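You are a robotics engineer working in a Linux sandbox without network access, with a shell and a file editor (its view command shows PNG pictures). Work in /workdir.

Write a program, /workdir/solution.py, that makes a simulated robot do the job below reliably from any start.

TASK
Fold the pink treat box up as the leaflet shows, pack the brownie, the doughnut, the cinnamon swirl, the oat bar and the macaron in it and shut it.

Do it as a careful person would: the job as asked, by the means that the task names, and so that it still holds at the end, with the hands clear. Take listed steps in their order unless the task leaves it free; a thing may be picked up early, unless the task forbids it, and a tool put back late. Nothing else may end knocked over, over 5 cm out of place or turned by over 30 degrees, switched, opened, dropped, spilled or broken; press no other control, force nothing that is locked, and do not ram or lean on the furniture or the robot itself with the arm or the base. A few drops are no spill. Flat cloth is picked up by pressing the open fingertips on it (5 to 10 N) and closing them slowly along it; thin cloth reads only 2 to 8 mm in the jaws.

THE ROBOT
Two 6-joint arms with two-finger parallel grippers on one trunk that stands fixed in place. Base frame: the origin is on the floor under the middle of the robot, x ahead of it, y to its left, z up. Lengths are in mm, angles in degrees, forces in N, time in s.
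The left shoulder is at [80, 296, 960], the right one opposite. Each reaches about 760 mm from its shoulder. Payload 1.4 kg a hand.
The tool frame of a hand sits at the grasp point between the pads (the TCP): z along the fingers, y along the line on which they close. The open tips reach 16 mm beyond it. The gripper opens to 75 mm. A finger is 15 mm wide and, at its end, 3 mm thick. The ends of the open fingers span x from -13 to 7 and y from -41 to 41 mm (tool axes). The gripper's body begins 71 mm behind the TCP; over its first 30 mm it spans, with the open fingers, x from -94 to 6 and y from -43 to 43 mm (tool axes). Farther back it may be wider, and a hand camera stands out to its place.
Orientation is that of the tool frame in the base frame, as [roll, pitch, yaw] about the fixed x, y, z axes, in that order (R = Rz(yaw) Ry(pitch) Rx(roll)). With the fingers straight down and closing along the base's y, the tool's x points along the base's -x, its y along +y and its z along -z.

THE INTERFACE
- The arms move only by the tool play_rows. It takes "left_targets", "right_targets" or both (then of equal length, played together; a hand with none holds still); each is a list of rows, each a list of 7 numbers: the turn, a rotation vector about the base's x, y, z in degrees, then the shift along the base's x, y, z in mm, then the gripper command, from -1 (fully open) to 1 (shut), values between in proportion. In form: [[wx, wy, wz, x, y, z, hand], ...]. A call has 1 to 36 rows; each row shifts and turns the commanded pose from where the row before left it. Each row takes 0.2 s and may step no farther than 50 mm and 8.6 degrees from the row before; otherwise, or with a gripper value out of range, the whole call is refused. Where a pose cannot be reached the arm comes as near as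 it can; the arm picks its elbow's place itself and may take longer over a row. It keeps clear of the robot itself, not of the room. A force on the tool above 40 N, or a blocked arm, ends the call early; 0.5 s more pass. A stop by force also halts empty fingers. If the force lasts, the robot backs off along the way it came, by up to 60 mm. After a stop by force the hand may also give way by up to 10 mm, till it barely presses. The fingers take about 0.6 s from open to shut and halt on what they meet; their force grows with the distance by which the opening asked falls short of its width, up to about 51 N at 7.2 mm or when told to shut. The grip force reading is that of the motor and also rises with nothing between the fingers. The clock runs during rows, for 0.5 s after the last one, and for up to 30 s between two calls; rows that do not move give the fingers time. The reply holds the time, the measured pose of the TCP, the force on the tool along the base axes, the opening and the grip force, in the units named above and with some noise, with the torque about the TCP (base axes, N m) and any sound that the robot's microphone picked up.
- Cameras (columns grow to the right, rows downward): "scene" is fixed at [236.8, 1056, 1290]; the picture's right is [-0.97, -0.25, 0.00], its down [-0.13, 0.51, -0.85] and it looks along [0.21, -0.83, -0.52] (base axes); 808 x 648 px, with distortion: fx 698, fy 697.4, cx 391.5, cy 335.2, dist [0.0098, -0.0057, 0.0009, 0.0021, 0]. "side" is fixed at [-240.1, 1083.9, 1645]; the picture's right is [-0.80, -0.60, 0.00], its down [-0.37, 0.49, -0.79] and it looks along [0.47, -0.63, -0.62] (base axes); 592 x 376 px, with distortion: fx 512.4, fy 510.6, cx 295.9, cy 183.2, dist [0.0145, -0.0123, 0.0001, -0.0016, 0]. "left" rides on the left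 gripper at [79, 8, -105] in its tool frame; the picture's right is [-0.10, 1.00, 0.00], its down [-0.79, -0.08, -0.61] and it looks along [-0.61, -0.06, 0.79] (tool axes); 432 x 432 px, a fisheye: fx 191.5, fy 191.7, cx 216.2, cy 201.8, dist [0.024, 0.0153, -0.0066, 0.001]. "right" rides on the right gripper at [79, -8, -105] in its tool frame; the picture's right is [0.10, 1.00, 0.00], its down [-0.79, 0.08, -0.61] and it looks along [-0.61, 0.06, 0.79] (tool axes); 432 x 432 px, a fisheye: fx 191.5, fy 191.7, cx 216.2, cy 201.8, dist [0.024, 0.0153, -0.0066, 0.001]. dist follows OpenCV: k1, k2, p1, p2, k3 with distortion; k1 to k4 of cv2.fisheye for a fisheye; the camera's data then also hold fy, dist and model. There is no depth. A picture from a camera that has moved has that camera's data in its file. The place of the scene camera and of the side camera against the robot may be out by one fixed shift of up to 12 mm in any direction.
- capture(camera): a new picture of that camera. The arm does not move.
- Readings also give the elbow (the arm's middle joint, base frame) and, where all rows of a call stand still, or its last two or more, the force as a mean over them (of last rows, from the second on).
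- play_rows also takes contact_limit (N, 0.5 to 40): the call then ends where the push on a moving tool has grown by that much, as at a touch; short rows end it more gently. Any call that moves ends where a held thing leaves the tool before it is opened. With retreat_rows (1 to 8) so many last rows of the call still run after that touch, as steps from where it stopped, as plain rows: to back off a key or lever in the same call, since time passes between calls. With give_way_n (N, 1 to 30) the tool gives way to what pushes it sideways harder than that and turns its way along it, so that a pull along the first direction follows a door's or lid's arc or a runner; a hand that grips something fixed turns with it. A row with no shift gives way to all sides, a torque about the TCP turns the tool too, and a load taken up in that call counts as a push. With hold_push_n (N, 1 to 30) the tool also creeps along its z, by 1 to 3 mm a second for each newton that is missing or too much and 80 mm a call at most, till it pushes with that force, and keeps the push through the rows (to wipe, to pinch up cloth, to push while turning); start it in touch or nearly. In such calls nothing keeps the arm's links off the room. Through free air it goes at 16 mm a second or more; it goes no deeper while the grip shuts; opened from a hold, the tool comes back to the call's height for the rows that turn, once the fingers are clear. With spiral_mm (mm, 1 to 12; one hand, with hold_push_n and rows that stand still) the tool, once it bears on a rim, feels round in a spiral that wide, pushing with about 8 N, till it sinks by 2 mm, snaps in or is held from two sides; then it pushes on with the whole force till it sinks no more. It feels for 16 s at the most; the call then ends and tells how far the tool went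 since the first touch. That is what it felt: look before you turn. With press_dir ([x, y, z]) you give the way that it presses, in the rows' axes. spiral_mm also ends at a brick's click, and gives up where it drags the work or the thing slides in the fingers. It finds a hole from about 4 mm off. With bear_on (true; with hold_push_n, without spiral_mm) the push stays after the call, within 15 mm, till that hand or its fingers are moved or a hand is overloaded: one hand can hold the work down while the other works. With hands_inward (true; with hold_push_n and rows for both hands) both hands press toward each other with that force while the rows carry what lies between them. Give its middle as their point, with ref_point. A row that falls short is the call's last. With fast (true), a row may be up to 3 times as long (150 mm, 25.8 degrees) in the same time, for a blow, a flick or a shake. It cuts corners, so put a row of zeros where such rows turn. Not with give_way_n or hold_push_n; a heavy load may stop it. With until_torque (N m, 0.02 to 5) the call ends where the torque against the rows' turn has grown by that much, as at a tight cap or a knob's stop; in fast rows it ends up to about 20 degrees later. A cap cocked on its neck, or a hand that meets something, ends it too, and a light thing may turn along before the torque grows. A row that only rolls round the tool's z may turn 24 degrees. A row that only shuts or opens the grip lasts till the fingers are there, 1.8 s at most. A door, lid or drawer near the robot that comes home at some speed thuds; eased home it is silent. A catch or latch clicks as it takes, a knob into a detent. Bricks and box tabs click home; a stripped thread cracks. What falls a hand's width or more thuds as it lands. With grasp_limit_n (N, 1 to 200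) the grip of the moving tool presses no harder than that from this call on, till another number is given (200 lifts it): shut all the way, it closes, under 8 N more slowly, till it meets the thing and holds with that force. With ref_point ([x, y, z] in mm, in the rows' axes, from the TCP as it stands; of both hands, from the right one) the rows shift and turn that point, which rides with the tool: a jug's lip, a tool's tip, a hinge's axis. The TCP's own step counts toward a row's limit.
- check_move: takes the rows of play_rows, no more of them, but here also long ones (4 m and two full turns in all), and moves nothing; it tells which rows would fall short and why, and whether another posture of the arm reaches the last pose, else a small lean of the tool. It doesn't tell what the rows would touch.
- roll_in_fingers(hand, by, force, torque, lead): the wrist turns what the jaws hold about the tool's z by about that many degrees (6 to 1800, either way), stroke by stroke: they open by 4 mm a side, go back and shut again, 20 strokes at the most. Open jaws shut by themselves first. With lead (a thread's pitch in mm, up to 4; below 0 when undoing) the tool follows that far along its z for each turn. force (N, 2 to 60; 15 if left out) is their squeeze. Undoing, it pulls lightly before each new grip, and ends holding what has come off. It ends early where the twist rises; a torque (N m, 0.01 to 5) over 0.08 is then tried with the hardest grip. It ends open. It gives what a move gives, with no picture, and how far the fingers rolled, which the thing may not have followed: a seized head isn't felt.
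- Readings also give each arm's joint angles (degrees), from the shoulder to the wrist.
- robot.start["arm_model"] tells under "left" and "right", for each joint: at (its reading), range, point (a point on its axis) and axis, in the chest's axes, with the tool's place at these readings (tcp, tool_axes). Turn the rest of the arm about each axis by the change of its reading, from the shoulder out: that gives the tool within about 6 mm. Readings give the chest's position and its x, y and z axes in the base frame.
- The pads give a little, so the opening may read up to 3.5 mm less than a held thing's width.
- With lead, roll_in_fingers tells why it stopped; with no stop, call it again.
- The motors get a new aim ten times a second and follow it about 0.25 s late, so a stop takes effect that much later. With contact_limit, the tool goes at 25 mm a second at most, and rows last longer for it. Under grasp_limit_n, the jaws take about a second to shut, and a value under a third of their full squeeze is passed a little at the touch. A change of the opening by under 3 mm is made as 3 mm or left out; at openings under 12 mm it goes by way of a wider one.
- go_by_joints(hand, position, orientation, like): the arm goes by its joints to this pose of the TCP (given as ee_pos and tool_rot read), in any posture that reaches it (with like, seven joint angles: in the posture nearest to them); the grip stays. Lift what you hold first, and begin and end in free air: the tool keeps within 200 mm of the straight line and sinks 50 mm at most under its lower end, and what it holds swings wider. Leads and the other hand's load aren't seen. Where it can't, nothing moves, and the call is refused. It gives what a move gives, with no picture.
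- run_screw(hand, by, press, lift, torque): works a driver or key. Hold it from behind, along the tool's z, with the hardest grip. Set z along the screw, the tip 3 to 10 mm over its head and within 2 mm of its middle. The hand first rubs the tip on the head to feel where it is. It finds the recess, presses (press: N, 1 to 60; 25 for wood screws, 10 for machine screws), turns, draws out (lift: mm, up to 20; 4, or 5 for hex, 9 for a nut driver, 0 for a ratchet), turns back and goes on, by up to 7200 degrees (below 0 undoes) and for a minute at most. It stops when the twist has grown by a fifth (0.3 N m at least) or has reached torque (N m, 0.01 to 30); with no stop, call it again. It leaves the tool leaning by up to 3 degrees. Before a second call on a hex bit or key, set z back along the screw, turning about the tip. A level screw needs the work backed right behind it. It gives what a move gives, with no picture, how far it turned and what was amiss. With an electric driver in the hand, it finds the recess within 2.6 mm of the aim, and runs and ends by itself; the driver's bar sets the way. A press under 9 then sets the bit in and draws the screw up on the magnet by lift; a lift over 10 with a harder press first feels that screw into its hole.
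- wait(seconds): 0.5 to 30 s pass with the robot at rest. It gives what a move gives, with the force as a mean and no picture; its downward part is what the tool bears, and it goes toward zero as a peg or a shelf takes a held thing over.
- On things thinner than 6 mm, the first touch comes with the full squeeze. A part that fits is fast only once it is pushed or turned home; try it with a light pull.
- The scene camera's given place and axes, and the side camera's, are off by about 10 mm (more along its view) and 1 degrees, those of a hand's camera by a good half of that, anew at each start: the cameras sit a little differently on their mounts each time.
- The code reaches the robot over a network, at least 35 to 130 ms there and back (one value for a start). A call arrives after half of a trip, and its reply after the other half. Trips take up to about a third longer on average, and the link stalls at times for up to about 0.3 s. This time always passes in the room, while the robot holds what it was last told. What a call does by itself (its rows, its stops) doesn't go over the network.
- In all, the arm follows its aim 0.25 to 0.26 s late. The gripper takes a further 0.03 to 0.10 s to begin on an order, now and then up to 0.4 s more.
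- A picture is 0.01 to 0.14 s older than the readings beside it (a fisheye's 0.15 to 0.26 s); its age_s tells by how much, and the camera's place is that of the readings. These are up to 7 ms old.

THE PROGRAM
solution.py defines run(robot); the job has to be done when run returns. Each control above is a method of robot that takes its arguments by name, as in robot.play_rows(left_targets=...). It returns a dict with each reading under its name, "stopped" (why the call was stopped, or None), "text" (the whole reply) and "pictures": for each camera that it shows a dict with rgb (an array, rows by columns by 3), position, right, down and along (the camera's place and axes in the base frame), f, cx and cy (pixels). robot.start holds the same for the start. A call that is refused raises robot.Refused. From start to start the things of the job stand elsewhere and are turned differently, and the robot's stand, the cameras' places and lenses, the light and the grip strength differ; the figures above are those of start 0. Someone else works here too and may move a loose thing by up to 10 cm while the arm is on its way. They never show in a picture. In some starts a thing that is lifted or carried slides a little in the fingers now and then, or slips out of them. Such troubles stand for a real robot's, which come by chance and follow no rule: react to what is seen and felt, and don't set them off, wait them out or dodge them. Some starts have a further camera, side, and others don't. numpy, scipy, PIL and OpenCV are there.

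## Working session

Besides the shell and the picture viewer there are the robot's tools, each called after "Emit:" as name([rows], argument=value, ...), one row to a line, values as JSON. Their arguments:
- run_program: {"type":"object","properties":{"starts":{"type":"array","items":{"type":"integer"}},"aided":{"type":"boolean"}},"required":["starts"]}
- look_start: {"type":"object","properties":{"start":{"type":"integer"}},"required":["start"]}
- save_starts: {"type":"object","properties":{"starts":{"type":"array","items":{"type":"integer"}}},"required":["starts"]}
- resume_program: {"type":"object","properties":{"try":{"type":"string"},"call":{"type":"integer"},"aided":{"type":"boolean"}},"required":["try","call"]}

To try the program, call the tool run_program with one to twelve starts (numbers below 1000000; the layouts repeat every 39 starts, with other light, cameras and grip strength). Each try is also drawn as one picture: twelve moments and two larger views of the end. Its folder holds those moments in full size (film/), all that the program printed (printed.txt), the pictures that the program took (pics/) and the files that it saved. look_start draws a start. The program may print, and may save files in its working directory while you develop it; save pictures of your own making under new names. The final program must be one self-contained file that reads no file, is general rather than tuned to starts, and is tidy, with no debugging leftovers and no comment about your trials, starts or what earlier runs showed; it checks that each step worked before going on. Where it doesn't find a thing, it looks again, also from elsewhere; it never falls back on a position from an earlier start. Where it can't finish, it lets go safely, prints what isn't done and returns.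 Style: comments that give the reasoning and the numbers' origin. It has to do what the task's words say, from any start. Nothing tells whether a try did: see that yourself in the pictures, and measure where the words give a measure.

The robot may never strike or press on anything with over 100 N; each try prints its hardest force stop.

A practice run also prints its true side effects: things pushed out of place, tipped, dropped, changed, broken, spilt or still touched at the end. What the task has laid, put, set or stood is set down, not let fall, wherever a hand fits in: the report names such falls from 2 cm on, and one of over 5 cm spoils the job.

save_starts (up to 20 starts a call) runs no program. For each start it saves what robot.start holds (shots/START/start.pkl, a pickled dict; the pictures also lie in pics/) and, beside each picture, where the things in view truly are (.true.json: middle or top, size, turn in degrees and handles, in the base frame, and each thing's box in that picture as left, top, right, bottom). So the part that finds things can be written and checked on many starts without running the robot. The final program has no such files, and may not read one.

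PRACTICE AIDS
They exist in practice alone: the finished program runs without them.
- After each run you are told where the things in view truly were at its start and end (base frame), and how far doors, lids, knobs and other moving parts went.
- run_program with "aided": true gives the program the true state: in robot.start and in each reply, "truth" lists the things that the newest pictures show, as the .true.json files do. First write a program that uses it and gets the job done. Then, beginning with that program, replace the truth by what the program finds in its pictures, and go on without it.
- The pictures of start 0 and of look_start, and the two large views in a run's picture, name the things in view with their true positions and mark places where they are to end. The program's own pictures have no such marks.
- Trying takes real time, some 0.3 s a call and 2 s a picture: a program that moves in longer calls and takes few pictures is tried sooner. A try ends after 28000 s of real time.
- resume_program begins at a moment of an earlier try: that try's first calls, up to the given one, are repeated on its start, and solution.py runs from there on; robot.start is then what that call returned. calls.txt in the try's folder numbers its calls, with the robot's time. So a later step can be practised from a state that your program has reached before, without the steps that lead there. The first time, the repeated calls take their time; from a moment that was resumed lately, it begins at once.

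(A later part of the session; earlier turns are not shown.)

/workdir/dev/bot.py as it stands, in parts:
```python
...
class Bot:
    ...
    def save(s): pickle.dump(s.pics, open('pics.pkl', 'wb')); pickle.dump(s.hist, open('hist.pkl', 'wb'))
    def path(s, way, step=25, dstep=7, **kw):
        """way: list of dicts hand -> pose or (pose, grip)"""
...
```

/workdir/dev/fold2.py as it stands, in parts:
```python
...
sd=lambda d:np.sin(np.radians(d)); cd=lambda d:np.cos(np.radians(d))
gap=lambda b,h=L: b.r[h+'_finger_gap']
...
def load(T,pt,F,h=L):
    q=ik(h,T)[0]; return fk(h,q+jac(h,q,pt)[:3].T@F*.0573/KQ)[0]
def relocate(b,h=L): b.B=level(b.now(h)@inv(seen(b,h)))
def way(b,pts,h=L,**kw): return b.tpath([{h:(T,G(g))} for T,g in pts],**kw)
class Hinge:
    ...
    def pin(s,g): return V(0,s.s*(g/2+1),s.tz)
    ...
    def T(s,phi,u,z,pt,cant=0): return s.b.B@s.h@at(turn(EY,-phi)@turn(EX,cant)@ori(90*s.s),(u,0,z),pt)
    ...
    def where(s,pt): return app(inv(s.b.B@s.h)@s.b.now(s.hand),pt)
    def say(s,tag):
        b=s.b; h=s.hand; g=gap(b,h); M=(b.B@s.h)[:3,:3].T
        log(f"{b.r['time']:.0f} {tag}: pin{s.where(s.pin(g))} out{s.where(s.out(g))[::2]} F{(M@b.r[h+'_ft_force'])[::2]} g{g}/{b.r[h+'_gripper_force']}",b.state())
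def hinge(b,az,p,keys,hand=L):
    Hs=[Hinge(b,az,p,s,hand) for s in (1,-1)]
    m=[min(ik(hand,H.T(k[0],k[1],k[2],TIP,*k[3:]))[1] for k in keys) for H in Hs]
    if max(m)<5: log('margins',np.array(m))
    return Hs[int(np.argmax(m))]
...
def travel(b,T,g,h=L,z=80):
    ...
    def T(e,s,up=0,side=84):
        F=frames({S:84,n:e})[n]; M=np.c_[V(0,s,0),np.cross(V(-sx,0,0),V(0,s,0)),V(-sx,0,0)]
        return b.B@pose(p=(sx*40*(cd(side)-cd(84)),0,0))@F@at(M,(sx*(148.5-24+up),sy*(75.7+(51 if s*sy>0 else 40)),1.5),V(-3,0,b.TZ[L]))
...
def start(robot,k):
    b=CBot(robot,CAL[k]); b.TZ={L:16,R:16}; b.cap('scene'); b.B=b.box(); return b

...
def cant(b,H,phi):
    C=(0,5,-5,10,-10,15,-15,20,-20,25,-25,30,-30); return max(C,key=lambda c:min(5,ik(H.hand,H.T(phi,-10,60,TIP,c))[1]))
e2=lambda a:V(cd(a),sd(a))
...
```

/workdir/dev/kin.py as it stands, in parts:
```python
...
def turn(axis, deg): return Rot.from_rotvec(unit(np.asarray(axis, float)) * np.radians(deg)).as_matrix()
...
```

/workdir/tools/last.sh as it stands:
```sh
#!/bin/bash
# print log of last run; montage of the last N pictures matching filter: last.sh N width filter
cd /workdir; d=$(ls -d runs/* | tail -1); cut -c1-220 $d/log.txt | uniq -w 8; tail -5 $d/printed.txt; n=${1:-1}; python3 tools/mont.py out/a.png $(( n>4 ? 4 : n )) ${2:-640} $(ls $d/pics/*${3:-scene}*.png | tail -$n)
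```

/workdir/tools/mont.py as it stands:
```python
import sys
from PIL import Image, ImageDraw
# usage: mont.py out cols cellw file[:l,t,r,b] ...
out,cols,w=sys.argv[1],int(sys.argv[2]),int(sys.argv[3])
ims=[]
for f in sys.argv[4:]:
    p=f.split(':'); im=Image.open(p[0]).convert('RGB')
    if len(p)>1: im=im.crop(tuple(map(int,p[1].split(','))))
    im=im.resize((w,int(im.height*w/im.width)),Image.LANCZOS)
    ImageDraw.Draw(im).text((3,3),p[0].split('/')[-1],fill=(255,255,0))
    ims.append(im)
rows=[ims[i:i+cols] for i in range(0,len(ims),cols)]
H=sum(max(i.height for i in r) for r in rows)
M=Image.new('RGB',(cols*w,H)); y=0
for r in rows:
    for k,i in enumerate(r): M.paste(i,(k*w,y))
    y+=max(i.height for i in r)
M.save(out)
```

```bash
cd /workdir && tools/last.sh 4 500 _ | grep -v "let go"
```

```text
== LS
margins [-0.8  1.1]
11 bite: pin[-1.5  0.4  0.8] out[56.5 -1.4] F[ 2.2 27.1] g57.0/16.4 box 393,230,741,-2,t0 
14 top: pin[-0.3 -0.   1.7] out[37.2 23.6] F[ 3.3 16.3] g42.4/0.1 box 394,230,741,-2,t0 LS=11
24 bite: pin[-3.7 -0.   0.4] out[53.1 -1.8] F[ 3.4 27.4] g55.8/17.0 box 395,230,741,-2,t0 LS=11
27 top: pin[-1.8 -0.9  4.2] out[31.6 38. ] F[-1.1 14.5] g46.5/16.6 box 397,231,741,-2,t0 LS=60
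38 nip: pin[8.8 0.8 7.7] out[44.9  8.1] F[ 2.5 15.9] g35.1/21.6 box 398,230,741,-2,t0 LS=31
43 up: pin[-2.4  0.3 32.7] out[ 1.1 32.7] F[2. 4.] g2.5/20.8 box 398,230,741,-2,t0 LS=88
45 over: pin[-20.5   0.1  25.3] out[-17.9  27.6] F[2.6 3.3] g2.5/20.6 box 397,230,741,-2,t0 LS=131
49 free: pin[-36.4  -0.1  31.5] out[38.7 31.8] F[-0.3 -0.9] g74.1/0.1 box 396,231,742,-2,t0 LS=66
51 pin: pin[-41.3  -0.8   0.8] out[33.4  5.7] F[ 2.3 22.7] g73.8/0.1 box 396,231,741,-2,t0 LS=66
54 95: pin[-41.3  -0.8   1.9] out[-3.1 38.3] F[ 0.3 16.8] g51.8/0.1 box 395,231,741,-2,t0 LS=108
STOP stopped in row 2 (left hand): the arm was blocked (hand on something outside); t
56 108: pin[-35.9   0.9   5.7] out[-5.3 42.8] F[-3.3  1.9] g47.2/0.8 box 393,229,742,-3,t0 FW=1 LS=116
STOP stopped in row 3 (left hand): the force on the tool passed its limit at 48 N (th
57 121: pin[-39.    2.5   5.9] out[-10.8  39. ] F[-3.2  1.4] g42.8/0.8 box 395,227,742,-3,t0 FW=0 LS=122
UNREACH left [ -3.7  77.5  58.6  91.1   0.1 -94. ] -3.0851265642847068
  ! left hand out of reach, approached as far as the arm can : row 1 (row 1: joint 4 at its end (1 is at the shoulder); short by 22.0 mm and 3.0 degrees)
STOP 
59 134: pin[-37.3   1.6   7.8] out[-15.1  33.5] F[-2.1  0.5] g33.1/1.6 box 394,228,743,-3,t1 FW=1 WT=1 IW=1 LFE=-2 LS=133 BW=-2
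UNREACH left [ -3.7  86.2  45.8  96.8   0.2 -94.6] -8.785953960209497
  ! left hand out of reach, approached as far as the arm can : row 1 (row 1: joint 4 at its end (1 is at the shoulder); short by 22.0 mm and 2.0 degrees)
STOP 
59 147: pin[-35.4   1.1   9.9] out[-18.2  29.7] F[ 0.2 -0.4] g25.3/7.7 box 392,228,744,-3,t1 FW=1 WT=1 IW=1 LFE=-11 LBE=-11 LS=140 RS=1 BW=-1
UNREACH left [ -3.6  96.3  29.8 103.2   0.1 -95.4] -15.172822628156055
  ! left hand out of reach, approached as far as the arm can : row 1 (row 1: joint 4 at its end (1 is at the shoulder); short by 22.0 mm and 2.0 degrees)
STOP 
61 160: pin[-34.1   1.   11.6] out[-20.5  27.2] F[-1.4 -0.2] g19.8/17.7 box 391,229,746,-2,t3 FW=2 WT=1 IW=1 LFE=-38 LBE=-38 LS=150 RS=1 BW=-2
66 held: pin[-34.2   0.9  11.3] out[-21.3  26. ] F[ 0.1 -0.3] g18.6/11.3 box 391,230,747,-2,t3 FW=2 WT=1 IW=1 LFE=-47 LBE=-47 LS=152 RS=1 BW=-2
UNREACH left [ -3.6  90.4  39.3 104.3  -0.4 -93.9] -16.336634427185487
  ! left hand out of reach, approached as far as the arm can : row 1 (row 1: joint 4 at its end (1 is at the shoulder); short by 19.0 mm and 2.0 degrees)
STOP 
68 rest: pin[-35.6   1.5   9.8] out[-19.6  28.1] F[-1.1 -1. ] g23.4/4.3 box 393,229,745,-2,t2 FW=1 WT=1 IW=1 LFE=-24 LBE=-24 LS=144 RS=1 BW=-2
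== RS
79 bite: pin[-4.1 -0.2  0. ] out[52.9 -2.7] F[ 3.5 19.4] g56.1/15.9 box 432,238,741,1,t0 RBE=1 RS=0
82 top: pin[-4.7 -0.4 -1.4] out[31.6 18.6] F[-1.3 19.4] g40.5/0.1 box 430,238,741,1,t0 RBE=1 LS=89 RS=10
93 bite: pin[-1.1  0.1  0.3] out[50.7 -2.5] F[ 3.4 19.1] g50.9/16.7 box 430,239,741,1,t0 RBE=1 RS=10
97 top: pin[-2.3 -0.3  0. ] out[33.2 34.4] F[-3.2 17.6] g48.4/17.8 box 430,238,741,1,t0 RBE=1 LS=89 RS=58
105 nip: pin[13.6 -0.6 13.6] out[40.8 13.6] F[ 2.8 14.4] g26.2/22.0 box 430,238,741,1,t0 RBE=1 RS=39
112 up: pin[-1.1 -0.3 34.1] out[ 2.4 34. ] F[4.3 5.5] g2.5/23.1 box 430,238,741,1,t0 RBE=1 LS=89 RS=88
114 over: pin[-16.9  -0.5  25.1] out[-14.3  27.4] F[0.7 2.2] g2.5/22.5 box 436,236,742,2,t0 LBE=-24 LS=88 RS=131
117 free: pin[-35.   -0.3  32.4] out[39.6 31.8] F[-2.5 -0.4] g73.6/0.0 box 438,234,742,2,t0 LS=88 RS=67
119 pin: pin[-44.9   2.8   1. ] out[29.7  3.6] F[ 0.4 16.3] g73.6/0.1 box 438,234,741,2,t0 LS=88 RS=66
123 95: pin[-46.    2.   -0.8] out[-3.1 35.1] F[-7.7 25.3] g55.0/0.0 box 439,234,741,2,t0 LBE=-24 LS=88 RS=104
124 108: pin[-44.6   1.7  -0.9] out[-10.5  34.1] F[-9.4 25.3] g47.9/0.1 box 439,234,741,2,t0 LBE=-24 LS=88 RS=114
125 121: pin[-43.    1.7  -0.5] out[-17.4  31.1] F[-5.1 20.2] g39.6/0.0 box 439,234,741,2,t0 LBE=-24 LS=88 RS=124
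126 134: pin[-45.2   2.4  -2.5] out[-26.6  23.8] F[-2.5 17. ] g31.2/0.1 box 439,234,741,2,t0 RFE=-0 LBE=-24 LS=88 RS=134
127 147: pin[-44.6   2.9  -3. ] out[-31.7  17.5] F[ 5.7 15.2] g23.2/2.5 box 439,234,741,2,t0 RFE=-15 LBE=-24 RBE=-15 LS=88 RS=142
128 160: pin[-45.6   3.1  -4.1] out[-36.1  10.1] F[ 3.8 18.6] g16.1/9.2 box 439,234,741,2,t0 RFE=-22 LBE=-24 RBE=-22 LS=88 RS=147
133 held: pin[-46.4   3.6  -5.2] out[-37.4   8.1] F[ 1.6 18.4] g15.1/2.7 box 439,234,741,2,t0 RFE=-52 LBE=-24 RBE=-52 LS=88 RS=153
136 rest: pin[-27.7   0.9  30.9] out[47.2 34.4] F[-3.9  0.4] g74.0/0.1 box 439,234,742,2,t0 RFE=-22 RBE=-22 LS=88 RS=89
== IW
147 bite: pin[-4.2  2.5  0.8] out[48.7 -1.7] F[ 2.5 20. ] g51.9/15.4 box 439,233,742,2,t0 LFE=-22 RFE=-22 LS=88 RS=89
150 top: pin[-5.6  2.6  1.3] out[39.  27.8] F[ 1.7 20.5] g50.9/9.2 box 439,233,741,2,t0 WT=7 IW=28 LFE=-22 RFE=-22 LS=88 RS=89
159 bite: pin[-3.5  1.8  0.9] out[48.6 -1.4] F[ 0.8 21.6] g51.1/16.7 box 439,233,742,2,t0 IW=8 LFE=-22 RFE=-22 LS=88 RS=89
163 top: pin[-2.5  2.6  3.4] out[31. 37.] F[ 1.4 15.4] g46.4/16.9 box 439,233,742,2,t0 WT=6 IW=51 LFE=-22 RFE=-22 LS=88 RS=89
== LFE [ 36.4 -60.4]
box 432,241,742,7,t0 FW=1 IW=22 LFE=150 RFE=-22 LBE=-24 LS=84 RS=88 BW=-1
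box 433,242,742,8,t0 FW=0 IW=22 LFE=86 RFE=-22 LBE=-24 LS=83 RS=88
== RFE [-56.5   1.7]
UNREACH left [ -15.8   63.2   43.4   72.3   -1.5 -118. ] -0.03134213535308561
  ! left hand out of reach, approached as far as the arm can : row 18 (row 18: joint 6 at its end (1 is at the shoulder); short by 2.0 mm and 4.0 degrees)
STOP 
UNREACH left [ -14.    74.4   31.    80.1   -2.3 -135.1] -17.148564725855834
  ! left hand out of reach, approached as far as the arm can : row 1 (row 1: joint 6 at its end (1 is at the shoulder); short by 14.0 mm and 6.0 degrees)
STOP 
UNREACH left [ -13.9   77.4   26.4   82.8   -1.3 -135.2] -17.173503730312007
  ! left hand out of reach, approached as far as the arm can : row 1 (row 1: joint 6 at its end (1 is at the shoulder); short by 15.0 mm and 6.0 degrees)
STOP 
box 433,242,742,8,t0 FW=0 IW=22 LFE=86 RFE=-22 RBE=-22 LS=83 RS=88
  ! left hand out of reach, approached as far as the arm can : row 6 (row 6: joint 4 at its end (1 is at the shoulder); short by 3.0 mm and 6.0 degrees)
STOP 
box 433,242,742,8,t0 FW=0 IW=22 LFE=86 RFE=-22 RBE=-22 LS=83 RS=88
== RBE [ 22.8 -61.3]
box 450,231,741,17,t0 FW=0 LFE=86 RFE=-22 RBE=147 LS=83 RS=85
== LBE [-61.8  33.3]
UNREACH left [   8.3    5.4  151.7   17.     1.  -122.9] -4.86170704206026
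  ! left hand out of reach, approached as far as the arm can : row 3 (row 3: joint 6 at its end (1 is at the shoulder); short by 10.0 mm and 2.0 degrees)
STOP 
UNREACH left [   8.3    5.7  151.8   18.3    1.9 -122.7] -4.679489966612536
  ! left hand out of reach, approached as far as the arm can : row 1 (row 1: joint 6 at its end (1 is at the shoulder); short by 10.0 mm and 3.0 degrees)
STOP 
box 450,228,742,17,t0 LFE=86 LBE=-19 RBE=84 LS=83 RS=84
box 389,170,742,-18,t0 LFE=86 LBE=55 RBE=84 LS=90 RS=84
249.7 pin: l p[396.7 187.7 757.4] e[-13.3  -9.2  18.8] r[-4.   3.9  0.8] F[-7.   1.7 26.7] g0.0 | box 390,169,741,-18,t0 FW=1 LFE=86 RFE=-22 LBE=55 RBE=130 LS=90 RS=93 
258 under: pin[78.1 -3.  27.1] out[78.9 26.6] F[6.2 2.1] g0.0/44.2 box 391,170,741,-18,t0 FW=1 WT=10 IW=47 LFE=86 LBE=55 RBE=130 LS=90 RS=93
260 arc: pin[ 2.7 -2.2 96.8] out[ 3.6 96.2] F[4.5 0.5] g0.0/44.1 box 391,171,741,-18,t0 FW=64 WT=10 IW=41 LFE=87 LBE=55 RBE=130 LS=88 RS=93
262 roll 135 -15,90: pin[-12.6  -1.6  91.7] out[-11.7  91.2] F[3.2 2.9] g0.0/44.6 box 391,171,741,-18,t0 FW=69 WT=12 IW=49 LFE=88 LBE=55 RBE=130 LS=88 RS=93
263 roll 155 -22,77: pin[-26.5  -0.9  83.9] out[-6.9 76.1] F[3.2 4.3] g20.1/0.2 box 391,171,741,-18,t0 FW=74 WT=13 IW=60 LFE=88 LBE=55 RBE=130 LS=88 RS=93
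264 roll 175 -26,64: pin[-32.3  -0.7  69.1] out[27.4 56.6] F[3.4 2.1] g60.1/0.0 box 391,171,741,-18,t0 FW=72 WT=13 IW=82 LFE=88 LBE=55 RBE=130 LS=88 RS=93
265 roll 195 -27,51: pin[-30.7  -0.7  54.5] out[40.3 53.5] F[3.8 1.9] g70.0/0.1 box 392,171,741,-18,t0 FW=68 WT=12 IW=103 LFE=88 LBE=55 RBE=130 LS=88 RS=93
266 roll 215 -25,41: pin[-31.   -0.7  49.6] out[40.  47.7] F[-1.6 10.6] g70.0/0.0 box 392,171,741,-18,t0 FW=69 WT=12 IW=108 LFE=90 LBE=55 RBE=130 LS=90 RS=93
267 roll 235 -21,32: pin[-31.5  -0.7  46.7] out[29.4 43.5] F[ 2.3 16.4] g60.0/0.0 box 392,171,741,-18,t0 FW=70 WT=11 IW=109 LFE=93 LBE=55 RBE=130 LS=90 RS=93
269 shut 38: pin[-30.   -2.1  43.3] out[10.4 43.8] F[ 6.3 22.3] g39.4/8.7 box 392,171,741,-18,t0 FW=77 WT=9 IW=113 LFE=97 LBE=55 RBE=131 LS=92 RS=93
271 shut 28: pin[-23.5  -2.7  41.8] out[10.2 41.9] F[ 4.7 27.7] g32.7/25.3 box 392,171,741,-18,t0 FW=79 WT=6 IW=116 LFE=97 LBE=55 RBE=133 LS=92 RS=92
272 shut 18: pin[-19.1  -3.3  38.6] out[10.  38.4] F[ 7.7 28.9] g28.1/55.2 box 392,171,741,-18,t0 FW=81 WT=4 IW=119 LFE=97 LBE=55 RBE=133 LS=92 RS=92
274 shut 8: pin[-16.8  -3.1  38.7] out[ 8.  38.4] F[ 6.9 28.6] g23.8/57.6 box 392,171,741,-18,t0 FW=83 WT=2 IW=122 LFE=97 LBE=55 RBE=134 LS=92 RS=92
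275 shut 0: pin[-15.3  -2.7  39.5] out[ 6.8 38.8] F[ 5.  29.8] g21.1/58.1 box 392,171,741,-18,t0 FW=85 WT=1 IW=124 LFE=97 LBE=55 RBE=134 LS=92 RS=92
277 off: pin[-25.6   0.3  76.1] out[23.5 68. ] F[-2.9 -0.9] g48.8/0.2 box 392,170,741,-18,t0 FW=50 WT=2 IW=73 LFE=87 LBE=55 RBE=135 LS=90 RS=93
```

```bash
cd /workdir
cat >> dev/fold2.py <<'E'
def pin_side(b,f=16):
    M=turn(EY,2)@ori(-90,25,-90); p=V(7,37.5,16)
    travel(b,b.B@at(M,(-40,10,65),p),75); relocate(b)
    way(b,[(b.B@at(M,(x,10,z),p),75) for x,z in ((-40,25),(-40,12),(-22,9),(-22,8))]+[(load(b.B@at(M,(-22,10,3-.2*f*k),p),p,V(0,0,-f*k)),75) for k in (0,.25,.5,.75,1)],step=12); b.rep('pin','l')
    log(app(inv(b.box())@b.now(L),p))
def front3(b,L1=60):
    H=hinge(b,-90,(-15,-79),[(-35,120,5),(-35,-20,75),(0,0,15,20)],R); p=H.pin(0)
    travel(b,H.T(-35,125,40,p),0,R); relocate(b,R)
    way(b,[(H.T(-35,u,z,p),0) for u,z in ((122,7),(101,7),(92,22),(68,32))],R,step=10); H.say('under')
    way(b,[(H.T(-35,*(r*e2(a)+(0,1.5)),p),0) for a,r in ((35,74),(45,74),(55,75),(65,82),(75,91),(85,99),(92,102))],R); H.say('arc')
    for th,ab,r,phi,g in [(75,135,47,-30,0),(78,155,45,-20,20),(84,175,44,-10,60),(88,195,43,0,70),(90,210,43,0,70),(90,220,43,0,70),(90,230,43,0,70),(90,230,43,0,70),(90,240,43,0,50)]:
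        u,z=L1*e2(th)+(r+60-L1)*e2(ab)+(0,1.5)
        way(b,[(H.T(phi,u,z,H.pin(g),cant(b,H,phi)),g)]*(1 if ab<200 else 12),R,step=6,dstep=4); H.say(f'roll {ab} {u:.0f},{z:.0f}')
    b.cap('scene')
    for z,g in [(20,38),(17,28),(17,18),(17,8),(17,0)]:
        way(b,[(H.T(0,3-g/2-3*(g<10),z,TIP,cant(b,H,0)),g)]*6,R,step=6,dstep=4); H.say(f'shut {g}')
    b.cap('scene'); b.cap('left')
    way(b,[(H.T(0,-3,17,TIP,cant(b,H,0)),50)]*3+[(H.T(-10,-3,75,TIP,cant(b,H,0)),50)],R); H.say('off'); b.cap('scene')
E
cat > solution.py <<'E'
import sys; sys.path.insert(0,'/workdir/dev')
from fold2 import *
def run(robot):
    b=start(robot,1)
    pin_side(b); front3(b); b.save()
E
```

```text
(no output)
```

Emit:
resume_program(try="034_start1", call=137, aided=true)

```text
start 1: the program ran to its end; ended at 325 s after 27 calls; force stops 0; side effects: treat box is still touched; treat box inner is still touched; treat box left side is still touched; picture: runs/046_start1/film.png
truly, at the start (base frame, mm): pink treat box middle [395.0, 230.0, 741.0], turned -2.0 degrees; brownie middle [275.0, -77.0, 766.0], turned -86.0 degrees; pink treat box inside top [395.0, 232.0, 743.0], turned -2.0 degrees; doughnut middle [359.0, -76.0, 763.0], turned -90.0 degrees; cinnamon swirl middle [445.0, -76.0, 763.0], turned -50.0 degrees; oat bar middle [299.0, -180.0, 763.0], turned -3.0 degrees; macaron middle [419.0, -179.0, 764.0], turned -90.0 degrees; pink treat box front wall middle [391.0, 124.0, 741.0], turned to -0.0 degrees (shut 90.0, open 0.0); pink treat box wall top middle [390.0, 95.0, 741.0], turned to -0.0 degrees (shut 90.0, open 0.0); pink treat box left front ear middle [268.0, 130.0, 741.0], turned to -0.0 degrees (shut 90.0, open 0.0); pink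 treat box left side middle [272.0, 235.0, 741.0], turned to 0.0 degrees (shut 90.0, open 0.0); pink treat box inner wall middle [389.0, 65.0, 741.0], turned to -0.0 degrees (shut 90.0, open 0.0); pink treat box right front ear middle [514.0, 120.0, 741.0], turned to -0.0 degrees (shut 90.0, open 0.0); pink treat box right side middle [518.0, 225.0, 741.0], turned to 0.0 degrees (shut 90.0, open 0.0); pink treat box back wall middle [400.0, 336.0, 741.0], turned to -0.0 degrees (shut 90.0, open 0.0); pink treat box left back ear middle [277.0, 340.0, 741.0], turned to 0.0 degrees (shut 90.0, open 0.0)
truly, at the end (base frame, mm): pink treat box middle [392.0, 235.0, 741.0], turned 3.0 degrees; brownie middle [275.0, -77.0, 766.0], turned -86.0 degrees; pink treat box inside top [392.0, 237.0, 743.0], turned 3.0 degrees; doughnut middle [359.0, -76.0, 763.0], turned -90.0 degrees; cinnamon swirl middle [445.0, -76.0, 763.0], turned -50.0 degrees; oat bar middle [299.0, -180.0, 763.0], turned -3.0 degrees; macaron middle [419.0, -179.0, 764.0], turned -90.0 degrees; pink treat box wall top middle [397.0, 126.0, 789.0], turned to 6.4 degrees (shut 90.0, open 0.0); pink treat box front wall middle [397.0, 141.0, 764.0], turned to 57.2 degrees (shut 90.0, open 0.0); pink treat box left side middle [291.0, 230.0, 768.0], turned to 80.7 degrees (shut 90.0, open 0.0); pink treat box inner wall middle [398.0, 121.0, 818.0], turned to 18.8 degrees (shut 90.0, open 0.0); pink treat box left front ear middle [324.0, 151.0, 772.0], turned to 81.8 degrees (shut 90.0, open 0.0); pink treat box left back ear middle [315.0, 312.0, 772.0], turned to 78.9 degrees (shut 90.0, open 0.0); pink treat box right front ear middle [471.0, 157.0, 774.0], turned to 78.7 degrees (shut 90.0, open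 0.0); pink treat box back wall middle [387.0, 341.0, 741.0], turned to 0.0 degrees (shut 90.0, open 0.0); pink treat box right side middle [495.0, 240.0, 767.0], turned to 75.2 degrees (shut 90.0, open 0.0)
truly, parts that move: pink treat box front wall turns from 90 (shut) to 0 (open) degrees: -0 at the start, -0 to 87.7 on the way, 57.2 at the end; pink treat box wall top turns from 90 (shut) to 0 (open) degrees: -0 at the start, -0 to 13.8 on the way, 6.4 at the end; pink treat box left front ear turns from 90 (shut) to 0 (open) degrees: -0 at the start, -0 to 89.1 on the way, 81.8 at the end; pink treat box left side turns from 90 (shut) to 0 (open) degrees: 0 at the start, 0 to 80.8 on the way, 80.7 at the end; pink treat box inner wall turns from 90 (shut) to 0 (open) degrees: -0 at the start, -1.8 to 47.3 on the way, 18.8 at the end; pink treat box right front ear turns from 90 (shut) to 0 (open) degrees: -0 at the start, -0 to 88.9 on the way, 78.7 at the end; pink treat box right side turns from 90 (shut) to 0 (open) degrees: 0 at the start, 0 to 80.2 on the way, 75.2 at the end; pink treat box back wall turns from 90 (shut) to 0 (open) degrees: -0 at the start, -0 to -0 on the way, 0 at the end
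```

```bash
cd /workdir && tools/last.sh 4 500 _ | grep -v "let go"
```

```text
284.4 pin: l p[319.9 241.6 760.1] e[10.9 -5.5  5.9] r[-1.4 -2.2 -0.8] F[-1.3  0.5 20.1] g74.7 | box 392,233,741,3,t0 LFE=77 RFE=79 LBE=79 RBE=79 LS=80 RS=80 
[-37.6  13.7   0.4]
293 under: pin[77.2  0.  29.5] out[78. 29.] F[4.9 1.9] g0.0/44.2 box 392,233,741,3,t0 FW=3 WT=12 IW=46 LFE=77 RFE=79 LBE=79 RBE=79 LS=80
295 arc: pin[  0.2   0.3 103.9] out[  1.  103.3] F[4.1 1.4] g0.0/44.5 box 392,233,741,3,t0 FW=69 WT=9 IW=36 LFE=85 RFE=84 LBE=79 RBE=79 LS=80
296 roll 135 -18,93: pin[-17.8   0.3  98.2] out[-17.   97.7] F[5.3 2.8] g0.0/44.3 box 392,233,741,3,t0 FW=75 WT=11 IW=43 LFE=86 RFE=85 LBE=79 RBE=79 LS=80
298 roll 155 -28,79: pin[-30.7   0.9  88.2] out[-10.9  80.4] F[0.2 8.6] g20.2/1.2 box 392,233,741,3,t0 FW=77 WT=13 IW=47 LFE=87 RFE=86 LBE=79 LS=80 RS=77
299 roll 175 -38,65: pin[-23.7  -0.5  64.2] out[36.6 56.7] F[2.  4.4] g59.8/0.0 box 392,233,741,3,t0 FW=53 WT=3 IW=24 LFE=80 RFE=79 LBE=79 LS=80 RS=77
301 roll 195 -39,50: pin[-13.3   3.2  55.2] out[56.3 60.1] F[ 6.6 10.2] g68.8/0.1 box 392,233,741,3,t0 FW=46 WT=3 IW=24 LFE=78 RFE=79 LBE=79 RBE=79 LS=80
304 roll 210 -37,40: pin[-10.9   2.5  47. ] out[59.2 52.1] F[ 8.  12.4] g69.3/0.0 box 392,233,741,3,t0 FW=40 WT=4 IW=29 LFE=77 RFE=79 LBE=79 RBE=79 LS=80
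307 roll 220 -33,34: pin[-15.9   2.6  39.9] out[54.1 42.9] F[4.2 8.8] g69.1/0.0 box 392,233,741,3,t0 FW=43 WT=5 IW=29 LFE=77 RFE=79 LBE=79 RBE=79 LS=81
310 roll 230 -28,29: pin[-17.6   3.1  38.2] out[52.7 39. ] F[ 4.6 11.8] g69.3/0.1 box 392,234,741,3,t0 FW=44 WT=5 IW=29 LFE=77 RFE=79 LBE=79 LS=81 RS=77
313 roll 230 -28,29: pin[-17.8   3.1  38.1] out[52.5 38.9] F[ 5.3 12. ] g69.3/0.1 box 392,234,741,3,t0 FW=44 WT=5 IW=29 LFE=77 RFE=79 LBE=79 LS=81 RS=77
316 roll 240 -22,24: pin[-11.5   2.3  34.4] out[39.1 35. ] F[ 9.5 12.8] g49.6/0.0 box 392,234,741,3,t0 FW=51 WT=5 IW=29 LFE=80 RFE=79 LBE=79 LS=81 RS=77
  ! right hand out of reach, approached as far as the arm can : row 3 (row 3: the arm would meet the other arm; short by 5.0 mm and 0.0 degrees)
STOP 
318 shut 38: pin[ 1.   2.2 27. ] out[40.1 29.8] F[9.5 8.4] g38.2/3.3 box 392,234,741,3,t0 FW=45 WT=8 IW=39 LFE=78 RFE=79 LBE=79 LS=81 RS=77
  ! right hand out of reach, approached as far as the arm can : row 1 (row 1: the arm would meet the other arm; short by 6.0 mm and 1.0 degrees)
STOP 
319 shut 28: pin[10.9  2.2 26.4] out[40.7 29.3] F[4.7 9.4] g28.9/3.5 box 392,234,741,3,t0 FW=44 WT=10 IW=41 LFE=77 RFE=79 LBE=79 RBE=79 LS=81
  ! right hand out of reach, approached as far as the arm can : row 1 (row 1: the arm would meet the other arm; short by 5.0 mm and 1.0 degrees)
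STOP 
320 shut 18: pin[17.4  1.9 29.2] out[37.9 31.3] F[ 4.3 12.6] g19.6/10.3 box 392,234,741,3,t0 FW=47 WT=13 IW=35 LFE=78 RFE=79 LBE=79 RBE=79 LS=80
  ! right hand out of reach, approached as far as the arm can : row 1 (row 1: the arm would meet the other arm; short by 5.0 mm and 1.0 degrees)
STOP 
322 shut 8: pin[14.6  1.9 36.6] out[26.5 37.4] F[ 9.1 20.9] g10.9/20.4 box 392,234,741,3,t0 FW=61 WT=14 IW=19 LFE=83 RFE=80 LBE=79 RBE=79 LS=80
  ! right hand out of reach, approached as far as the arm can : row 1 (row 1: the arm would meet the other arm; short by 6.0 mm and 1.0 degrees)
STOP 
323 shut 0: pin[-1.4  3.3 43.5] out[ 2.  43.4] F[ 3.7 25.9] g2.4/58.5 box 392,234,741,3,t0 FW=88 WT=2 IW=-2 LFE=89 RFE=89 LBE=79 LS=80 RS=75
  ! right hand out of reach, approached as far as the arm can : row 1 (row 1: the arm would meet the other arm; short by 14.0 mm and 1.0 degrees)
STOP 
325 off: pin[-14.7   2.8  35.4] out[35.1 36.6] F[12.3 16.8] g48.8/0.0 box 392,235,741,3,t0 FW=57 WT=6 IW=19 LFE=82 RFE=79 LBE=79 LS=81 RS=75
```

```bash
cd /workdir
cat >> dev/fold2.py <<'E'
def front3(b,L1=60):
    H=hinge(b,-90,(0,-79),[(-35,120,5),(-35,-20,75),(0,0,15,20)],R); p=H.pin(0)
    travel(b,H.T(-35,125,40,p),0,R); relocate(b,R)
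    way(b,[(H.T(-35,u,z,p),0) for u,z in ((122,7),(101,7),(92,22),(68,32))],R,step=10); H.say('under')
    way(b,[(H.T(-35,*(r*e2(a)+(0,1.5)),p),0) for a,r in ((35,74),(45,74),(55,75),(65,82),(75,90),(85,96),(92,98))],R); H.say('arc')
    for th,ab,r,phi,g in [(75,135,43,-30,0),(75,155,41,-20,20),(78,175,39,-10,60),(82,195,37,0,70)]:
        u,z=L1*e2(th)+(r+60-L1)*e2(ab)+(0,1.5)
        way(b,[(H.T(phi,u,z,H.pin(g),cant(b,H,phi)),g)],R,step=6,dstep=4); H.say(f'roll {ab} {u:.0f},{z:.0f}')
    for i in range(14):
        g=gap(b,R); u,_,z=H.where(H.pin(g)); ab=180+np.degrees(np.arctan2(60-z,-u-2))
        if ab>242: break
        u,z=V(-2,60)+38*e2(ab+2); g=min(70,-u+25)
        way(b,[(load(H.T(0,u,z,H.pin(g),cant(b,H,0)),H.pin(g),(b.B@H.h)[:3,:3]@V(-sd(ab)*.4,0,cd(ab))*20,R),g)]*10,R,step=6,dstep=4); H.say(f'press {ab:.0f}')
    b.cap('scene')
    for z,g in [(22,28),(17,18),(17,8),(17,0)]:
        way(b,[(H.T(0,3-g/2-3*(g<10),z,TIP,cant(b,H,0)),g)]*6,R,step=6,dstep=4); H.say(f'shut {g}')
    b.cap('scene'); b.cap('left')
    way(b,[(H.T(0,-3,17,TIP,cant(b,H,0)),50)]*3+[(H.T(-10,-3,75,TIP,cant(b,H,0)),50)],R); H.say('off'); b.cap('scene')
E
sed -i 's/pin_side(b)/pin_base(b)/' solution.py
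```

```text
(no output)
```

Emit:
resume_program(try="034_start1", call=137, aided=true)

```text
start 1: the program ran to its end; ended at 323 s after 26 calls; force stops 0; side effects: treat box is still touched; treat box front is still touched; treat box roll is still touched; treat box inner is still touched; picture: runs/047_start1/film.png
truly, at the start (base frame, mm): pink treat box middle [395.0, 230.0, 741.0], turned -2.0 degrees; brownie middle [275.0, -77.0, 766.0], turned -86.0 degrees; pink treat box inside top [395.0, 232.0, 743.0], turned -2.0 degrees; doughnut middle [359.0, -76.0, 763.0], turned -90.0 degrees; cinnamon swirl middle [445.0, -76.0, 763.0], turned -50.0 degrees; oat bar middle [299.0, -180.0, 763.0], turned -3.0 degrees; macaron middle [419.0, -179.0, 764.0], turned -90.0 degrees; pink treat box front wall middle [391.0, 124.0, 741.0], turned to -0.0 degrees (shut 90.0, open 0.0); pink treat box wall top middle [390.0, 95.0, 741.0], turned to -0.0 degrees (shut 90.0, open 0.0); pink treat box left front ear middle [268.0, 130.0, 741.0], turned to -0.0 degrees (shut 90.0, open 0.0); pink treat box left side middle [272.0, 235.0, 741.0], turned to 0.0 degrees (shut 90.0, open 0.0); pink treat box inner wall middle [389.0, 65.0, 741.0], turned to -0.0 degrees (shut 90.0, open 0.0); pink treat box right front ear middle [514.0, 120.0, 741.0], turned to -0.0 degrees (shut 90.0, open 0.0); pink treat box right side middle [518.0, 225.0, 741.0], turned to 0.0 degrees (shut 90.0, open 0.0); pink treat box back wall middle [400.0, 336.0, 741.0], turned to -0.0 degrees (shut 90.0, open 0.0); pink treat box left back ear middle [277.0, 340.0, 741.0], turned to 0.0 degrees (shut 90.0, open 0.0)
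truly, at the end (base frame, mm): pink treat box middle [377.0, 224.0, 744.0], turned 1.0 degrees; brownie middle [275.0, -77.0, 766.0], turned -86.0 degrees; pink treat box inside top [377.0, 225.0, 746.0], turned 1.0 degrees; doughnut middle [359.0, -76.0, 763.0], turned -90.0 degrees; cinnamon swirl middle [445.0, -76.0, 763.0], turned -50.0 degrees; oat bar middle [299.0, -180.0, 763.0], turned -3.0 degrees; macaron middle [419.0, -179.0, 764.0], turned -90.0 degrees; pink treat box inner wall middle [378.0, 153.0, 805.0], turned to 92.5 degrees (shut 90.0, open 0.0); pink treat box wall top middle [379.0, 127.0, 800.0], turned to 12.4 degrees (shut 90.0, open 0.0); pink treat box front wall middle [378.0, 136.0, 772.0], turned to 69.1 degrees (shut 90.0, open 0.0); pink treat box left front ear middle [306.0, 145.0, 778.0], turned to 85.0 degrees (shut 90.0, open 0.0); pink treat box right front ear middle [450.0, 147.0, 778.0], turned to 85.0 degrees (shut 90.0, open 0.0); pink treat box back wall middle [376.0, 329.0, 741.0], turned to 1.9 degrees (shut 90.0, open 0.0); pink treat box right back ear middle [449.0, 307.0, 772.0], turned to 79.3 degrees (shut 90.0, open 0.0); pink treat box left back ear middle [304.0, 305.0, 772.0], turned to 78.9 degrees (shut 90.0, open 0.0); pink treat box right side middle [478.0, 226.0, 770.0], turned to 80.9 degrees (shut 90.0, open 0.0)
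truly, parts that move: pink treat box front wall turns from 90 (shut) to 0 (open) degrees: -0 at the start, -0 to 90.5 on the way, 69.1 at the end; pink treat box wall top turns from 90 (shut) to 0 (open) degrees: -0 at the start, -0 to 58.1 on the way, 12.4 at the end; pink treat box left front ear turns from 90 (shut) to 0 (open) degrees: -0 at the start, -0 to 90.3 on the way, 85 at the end; pink treat box left side turns from 90 (shut) to 0 (open) degrees: 0 at the start, 0 to 79.8 on the way, 76 at the end; pink treat box inner wall turns from 90 (shut) to 0 (open) degrees: -0 at the start, -0 to 123.3 on the way, 92.5 at the end; pink treat box right front ear turns from 90 (shut) to 0 (open) degrees: -0 at the start, -0 to 90.3 on the way, 85 at the end; pink treat box right side turns from 90 (shut) to 0 (open) degrees: 0 at the start, 0 to 87.7 on the way, 80.9 at the end; pink treat box back wall turns from 90 (shut) to 0 (open) degrees: -0 at the start, -0 to 1.9 on the way, 1.9 at the end
```

```bash
cd /workdir && tools/last.sh 4 500 _ | grep -v "let go"
```

```text
279.8 pin: l p[382.  248.5 755.8] e[ -6.7 -14.3  15.5] r[-4.9  2.7  1.5] F[-1.1  1.4 21.4] g0.0 | box 381,231,741,2,t0 FW=0 LFE=77 RFE=79 LBE=79 RBE=79 LS=80 RS=80 
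margins [  2.4 -19.6]
288 under: pin[78.1 -0.2 28.3] out[78.9 27.8] F[5.5 1.8] g0.0/44.3 box 381,231,741,2,t0 FW=2 WT=12 IW=46 RFE=79 LBE=79 RBE=79 LS=80 RS=80
290 arc: pin[  0.3   0.5 100.1] out[ 1.2 99.5] F[4.5 0.9] g0.0/44.4 box 381,231,741,2,t0 FW=70 WT=9 IW=36 RFE=84 LBE=79 RBE=79 LS=76 RS=77
292 roll 135 -15,90: pin[-15.4   0.7  95.1] out[-14.6  94.6] F[4.7 3.3] g0.0/44.4 box 381,231,741,2,t0 FW=75 WT=11 IW=43 RFE=86 LBE=79 RBE=79 LS=76 RS=77
293 roll 155 -22,77: pin[-28.    1.9  85.1] out[-8.5 77.1] F[3.3 3.8] g20.1/0.5 box 381,231,741,2,t0 FW=84 WT=13 IW=48 LFE=88 RFE=88 LBE=79 RBE=79 RS=77
294 roll 175 -26,64: pin[-38.8   3.2  74.5] out[20.6 60.2] F[-1.3  4.9] g60.1/0.6 box 381,231,741,2,t0 FW=90 WT=10 IW=64 LFE=90 RFE=90 LBE=79 RBE=79 RS=77
296 roll 195 -27,51: pin[-39.6   3.8  63.7] out[31.5 59.9] F[2.5 7. ] g70.2/0.6 box 381,231,741,2,t0 FW=89 WT=8 IW=82 LFE=90 RFE=90 LBE=79 RBE=79 RS=78
299 press 174: pin[-39.7  -1.5  53.4] out[26.7 53.7] F[-0.6  7.7] g65.4/0.8 box 381,231,741,2,t0 FW=89 WT=9 IW=94 LFE=90 RFE=90 LBE=79 RBE=79 RS=80
302 press 190: pin[-36.3  -1.2  44.1] out[30.2 44.9] F[-1.9  9.6] g65.5/1.5 box 381,231,741,2,t0 FW=90 WT=12 IW=104 LFE=90 RFE=90 LBE=79 RBE=79 RS=81
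305 press 205: pin[-30.8   0.7  36.8] out[31.  37.8] F[-1.1 10.3] g60.8/1.5 box 381,231,741,2,t0 FW=90 WT=17 IW=111 LFE=90 RFE=90 LBE=79 RBE=79 RS=83
308 press 219: pin[-24.9   1.6  29.9] out[32.2 31.3] F[-2.8 10.2] g56.1/1.2 box 381,231,741,2,t0 FW=89 WT=26 IW=114 LFE=90 RFE=90 LBE=79 RBE=79 RS=85
311 press 233: pin[-19.1   2.   24.8] out[31.4 25.5] F[-5.   7.1] g49.5/2.4 box 381,230,741,2,t0 FW=90 WT=35 IW=117 LFE=90 RFE=90 LBE=79 RBE=79 RS=86
314 shut 28: pin[-24.3   0.8  24.4] out[ 4.5 24.4] F[3.7 2.7] g27.8/2.3 box 381,228,741,2,t0 FW=90 WT=29 IW=123 LFE=90 RFE=90 LBE=79 RBE=79 RS=86
316 shut 18: pin[-14.4   2.3  22.6] out[ 5.4 22.7] F[-0.7  6.2] g18.8/6.3 box 381,228,741,2,t0 FW=90 WT=40 IW=123 LFE=90 RFE=90 LBE=79 RBE=79 RS=87
319 shut 8: pin[-4.8  1.6 21.1] out[ 4.6 21.3] F[-0.9  3.8] g8.4/35.6 box 381,228,741,2,t0 FW=90 WT=57 IW=122 LFE=90 RFE=90 LBE=79 RBE=79 RS=88
320 shut 0: pin[-4.   2.5 21. ] out[ 5.2 21.1] F[-2.1  5.4] g8.2/35.1 box 381,228,741,2,t0 FW=90 WT=58 IW=121 LFE=90 RFE=90 LBE=79 RBE=79 RS=88
323 off: pin[-26.9  -2.2  70.1] out[25.2 61.3] F[-0.9 -9.6] g51.8/14.6 box 377,224,744,1,t2 FW=69 WT=12 IW=93 LFE=85 RFE=85 LBE=79 RBE=79 RS=81 BW=2
```

```bash
cd /workdir
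tail -12 runs/047_start1/calls.txt
cat >> dev/fold2.py <<'E'
def seat(b):
    H=hinge(b,-90,(0,-79),[(-35,120,5),(-35,-20,75),(0,0,15,20)],R); c=cant(b,H,0); H.say('start')
    u,_,z=H.where(TIP)
    for n,f in ((12,10),(12,22),(20,28),(30,28)):
        u,_,z=H.where(TIP)
        way(b,[(load(H.T(0,u,max(z-2,8),TIP,c),TIP,V(0,0,-f),R),0)]*8,R,step=6,dstep=4,grasp_limit_n=n); H.say(f'seat {n} {f}')
    b.cap('scene'); b.cap('left')
    u,_,z=H.where(TIP)
    for g in (10,14,20,30): way(b,[(H.T(0,u,z,TIP,c),g)]*3,R); H.say('open')
    b.cap('left')
E
sed -i 's/pin_base(b); front3(b)/seat(b)/' solution.py
```

```text
152 305.1 s play_rows
153 307.9 s play_rows
154 310.6 s play_rows
155 310.6 s capture
156 314.3 s play_rows
157 316.3 s play_rows
158 318.6 s play_rows
159 320.4 s play_rows
160 320.5 s capture
161 320.6 s capture
162 323.0 s play_rows
163 323.1 s capture
```

Emit:
resume_program(try="047_start1", call=157, aided=true)

```text
start 1: the program ran to its end; ended at 333 s after 12 calls; force stops 0; side effects: treat box is still touched; treat box inner is still touched; picture: runs/048_start1/film.png
truly, at the start (base frame, mm): pink treat box middle [395.0, 230.0, 741.0], turned -2.0 degrees; brownie middle [275.0, -77.0, 766.0], turned -86.0 degrees; pink treat box inside top [395.0, 232.0, 743.0], turned -2.0 degrees; doughnut middle [359.0, -76.0, 763.0], turned -90.0 degrees; cinnamon swirl middle [445.0, -76.0, 763.0], turned -50.0 degrees; oat bar middle [299.0, -180.0, 763.0], turned -3.0 degrees; macaron middle [419.0, -179.0, 764.0], turned -90.0 degrees; pink treat box front wall middle [391.0, 124.0, 741.0], turned to -0.0 degrees (shut 90.0, open 0.0); pink treat box wall top middle [390.0, 95.0, 741.0], turned to -0.0 degrees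 (shut 90.0, open 0.0); pink treat box left front ear middle [268.0, 130.0, 741.0], turned to -0.0 degrees (shut 90.0, open 0.0); pink treat box left side middle [272.0, 235.0, 741.0], turned to 0.0 degrees (shut 90.0, open 0.0); pink treat box inner wall middle [389.0, 65.0, 741.0], turned to -0.0 degrees (shut 90.0, open 0.0); pink treat box right front ear middle [514.0, 120.0, 741.0], turned to -0.0 degrees (shut 90.0, open 0.0); pink treat box right side middle [518.0, 225.0, 741.0], turned to 0.0 degrees (shut 90.0, open 0.0); pink treat box back wall middle [400.0, 336.0, 741.0], turned to -0.0 degrees (shut 90.0, open 0.0); pink treat box left back ear middle [277.0, 340.0, 741.0], turned to 0.0 degrees (shut 90.0, open 0.0)
truly, at the end (base frame, mm): pink treat box middle [381.0, 228.0, 741.0], turned 2.0 degrees; brownie middle [275.0, -77.0, 766.0], turned -86.0 degrees; pink treat box inside top [381.0, 229.0, 743.0], turned 2.0 degrees; doughnut middle [359.0, -76.0, 763.0], turned -90.0 degrees; cinnamon swirl middle [445.0, -76.0, 763.0], turned -50.0 degrees; oat bar middle [299.0, -180.0, 763.0], turned -3.0 degrees; macaron middle [419.0, -179.0, 764.0], turned -90.0 degrees; pink treat box front wall middle [383.0, 149.0, 768.0], turned to 90.5 degrees (shut 90.0, open 0.0); pink treat box inner wall middle [383.0, 155.0, 772.0], turned to 119.1 degrees (shut 90.0, open 0.0); pink treat box wall top middle [383.0, 152.0, 796.0], turned to 59.6 degrees (shut 90.0, open 0.0); pink treat box left front ear middle [315.0, 150.0, 769.0], turned to 90.0 degrees (shut 90.0, open 0.0); pink treat box right front ear middle [451.0, 154.0, 769.0], turned to 90.0 degrees (shut 90.0, open 0.0); pink treat box back wall middle [378.0, 333.0, 742.0], turned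 to 0.0 degrees (shut 90.0, open 0.0); pink treat box right back ear middle [447.0, 311.0, 769.0], turned to 79.3 degrees (shut 90.0, open 0.0); pink treat box left back ear middle [310.0, 307.0, 769.0], turned to 79.0 degrees (shut 90.0, open 0.0); pink treat box right side middle [478.0, 230.0, 768.0], turned to 87.9 degrees (shut 90.0, open 0.0)
truly, parts that move: pink treat box front wall turns from 90 (shut) to 0 (open) degrees: -0 at the start, -0 to 90.5 on the way, 90.5 at the end; pink treat box wall top turns from 90 (shut) to 0 (open) degrees: -0 at the start, -0 to 60.2 on the way, 59.6 at the end; pink treat box left front ear turns from 90 (shut) to 0 (open) degrees: -0 at the start, -0 to 90.3 on the way, 90 at the end; pink treat box left side turns from 90 (shut) to 0 (open) degrees: 0 at the start, 0 to 79.8 on the way, 76 at the end; pink treat box inner wall turns from 90 (shut) to 0 (open) degrees: -0 at the start, -0 to 123.3 on the way, 119.1 at the end; pink treat box right front ear turns from 90 (shut) to 0 (open) degrees: -0 at the start, -0 to 90.3 on the way, 90 at the end; pink treat box right side turns from 90 (shut) to 0 (open) degrees: 0 at the start, 0 to 87.9 on the way, 87.9 at the end; pink treat box back wall turns from 90 (shut) to 0 (open) degrees: -0 at the start, -0 to -0 on the way, 0 at the end
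```

```bash
cd /workdir && tools/last.sh 3 640 _
```

```text
margins [  3.9 -20.6]
316 start: pin[-15.7   3.3  22.5] out[ 4.1 22.6] F[-0.3  6.4] g18.8/6.2 box 381,228,741,2,t0 FW=90 WT=40 IW=123 LFE=90 RFE=90 LBE=79 RBE=79 RS=87
319 seat 12 10: pin[-8.4 -0.8 13.5] out[ 2.4 13.6] F[3.5 7.7] g9.8/8.2 box 381,228,741,2,t0 FW=90 WT=57 IW=121 LFE=90 RFE=90 LBE=79 RBE=79 RS=88
322 seat 12 22: pin[-5.7 -3.4  1.7] out[4.5 1.8] F[ 0.8 18.1] g9.2/7.9 box 381,228,741,2,t0 FW=90 WT=60 IW=120 LFE=90 RFE=90 LBE=79 RBE=79 RS=88
325 seat 20 28: pin[-2.8 -4.4 -1.7] out[ 7.  -1.6] F[ 0.9 24.7] g8.8/16.3 box 381,228,741,2,t0 FW=90 WT=60 IW=119 LFE=90 RFE=90 LBE=79 RBE=79 RS=88
327 seat 30 28: pin[-1.9 -3.8 -1.7] out[ 7.8 -1.7] F[-1.9 23.9] g8.7/27.8 box 381,228,741,2,t0 FW=90 WT=60 IW=119 LFE=90 RFE=90 LBE=79 RBE=79 RS=88
329 open: pin[-5.4  2.   3.9] out[5.6 3.8] F[ 1.2 13.3] g10.0/0.1 box 381,228,741,2,t0 FW=90 WT=60 IW=119 LFE=90 RFE=90 LBE=79 RBE=79 RS=88
330 open: pin[-5.6  1.9  3.7] out[9.3 3.7] F[-0.4 14. ] g13.9/0.0 box 381,228,741,2,t0 FW=90 WT=60 IW=119 LFE=90 RFE=90 LBE=79 RBE=79 RS=88
331 open: pin[-6.   1.8  3.8] out[14.6  4. ] F[ 1.7 13.4] g19.6/0.0 box 381,228,741,2,t0 FW=90 WT=60 IW=119 LFE=90 RFE=90 LBE=79 RBE=79 RS=88
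333 open: pin[-6.8  1.6  3.6] out[23.4  4.5] F[ 6.3 15.3] g29.2/0.0 box 381,228,741,2,t0 FW=90 WT=60 IW=119 LFE=90 RFE=90 LBE=79 RBE=79 RS=88
```

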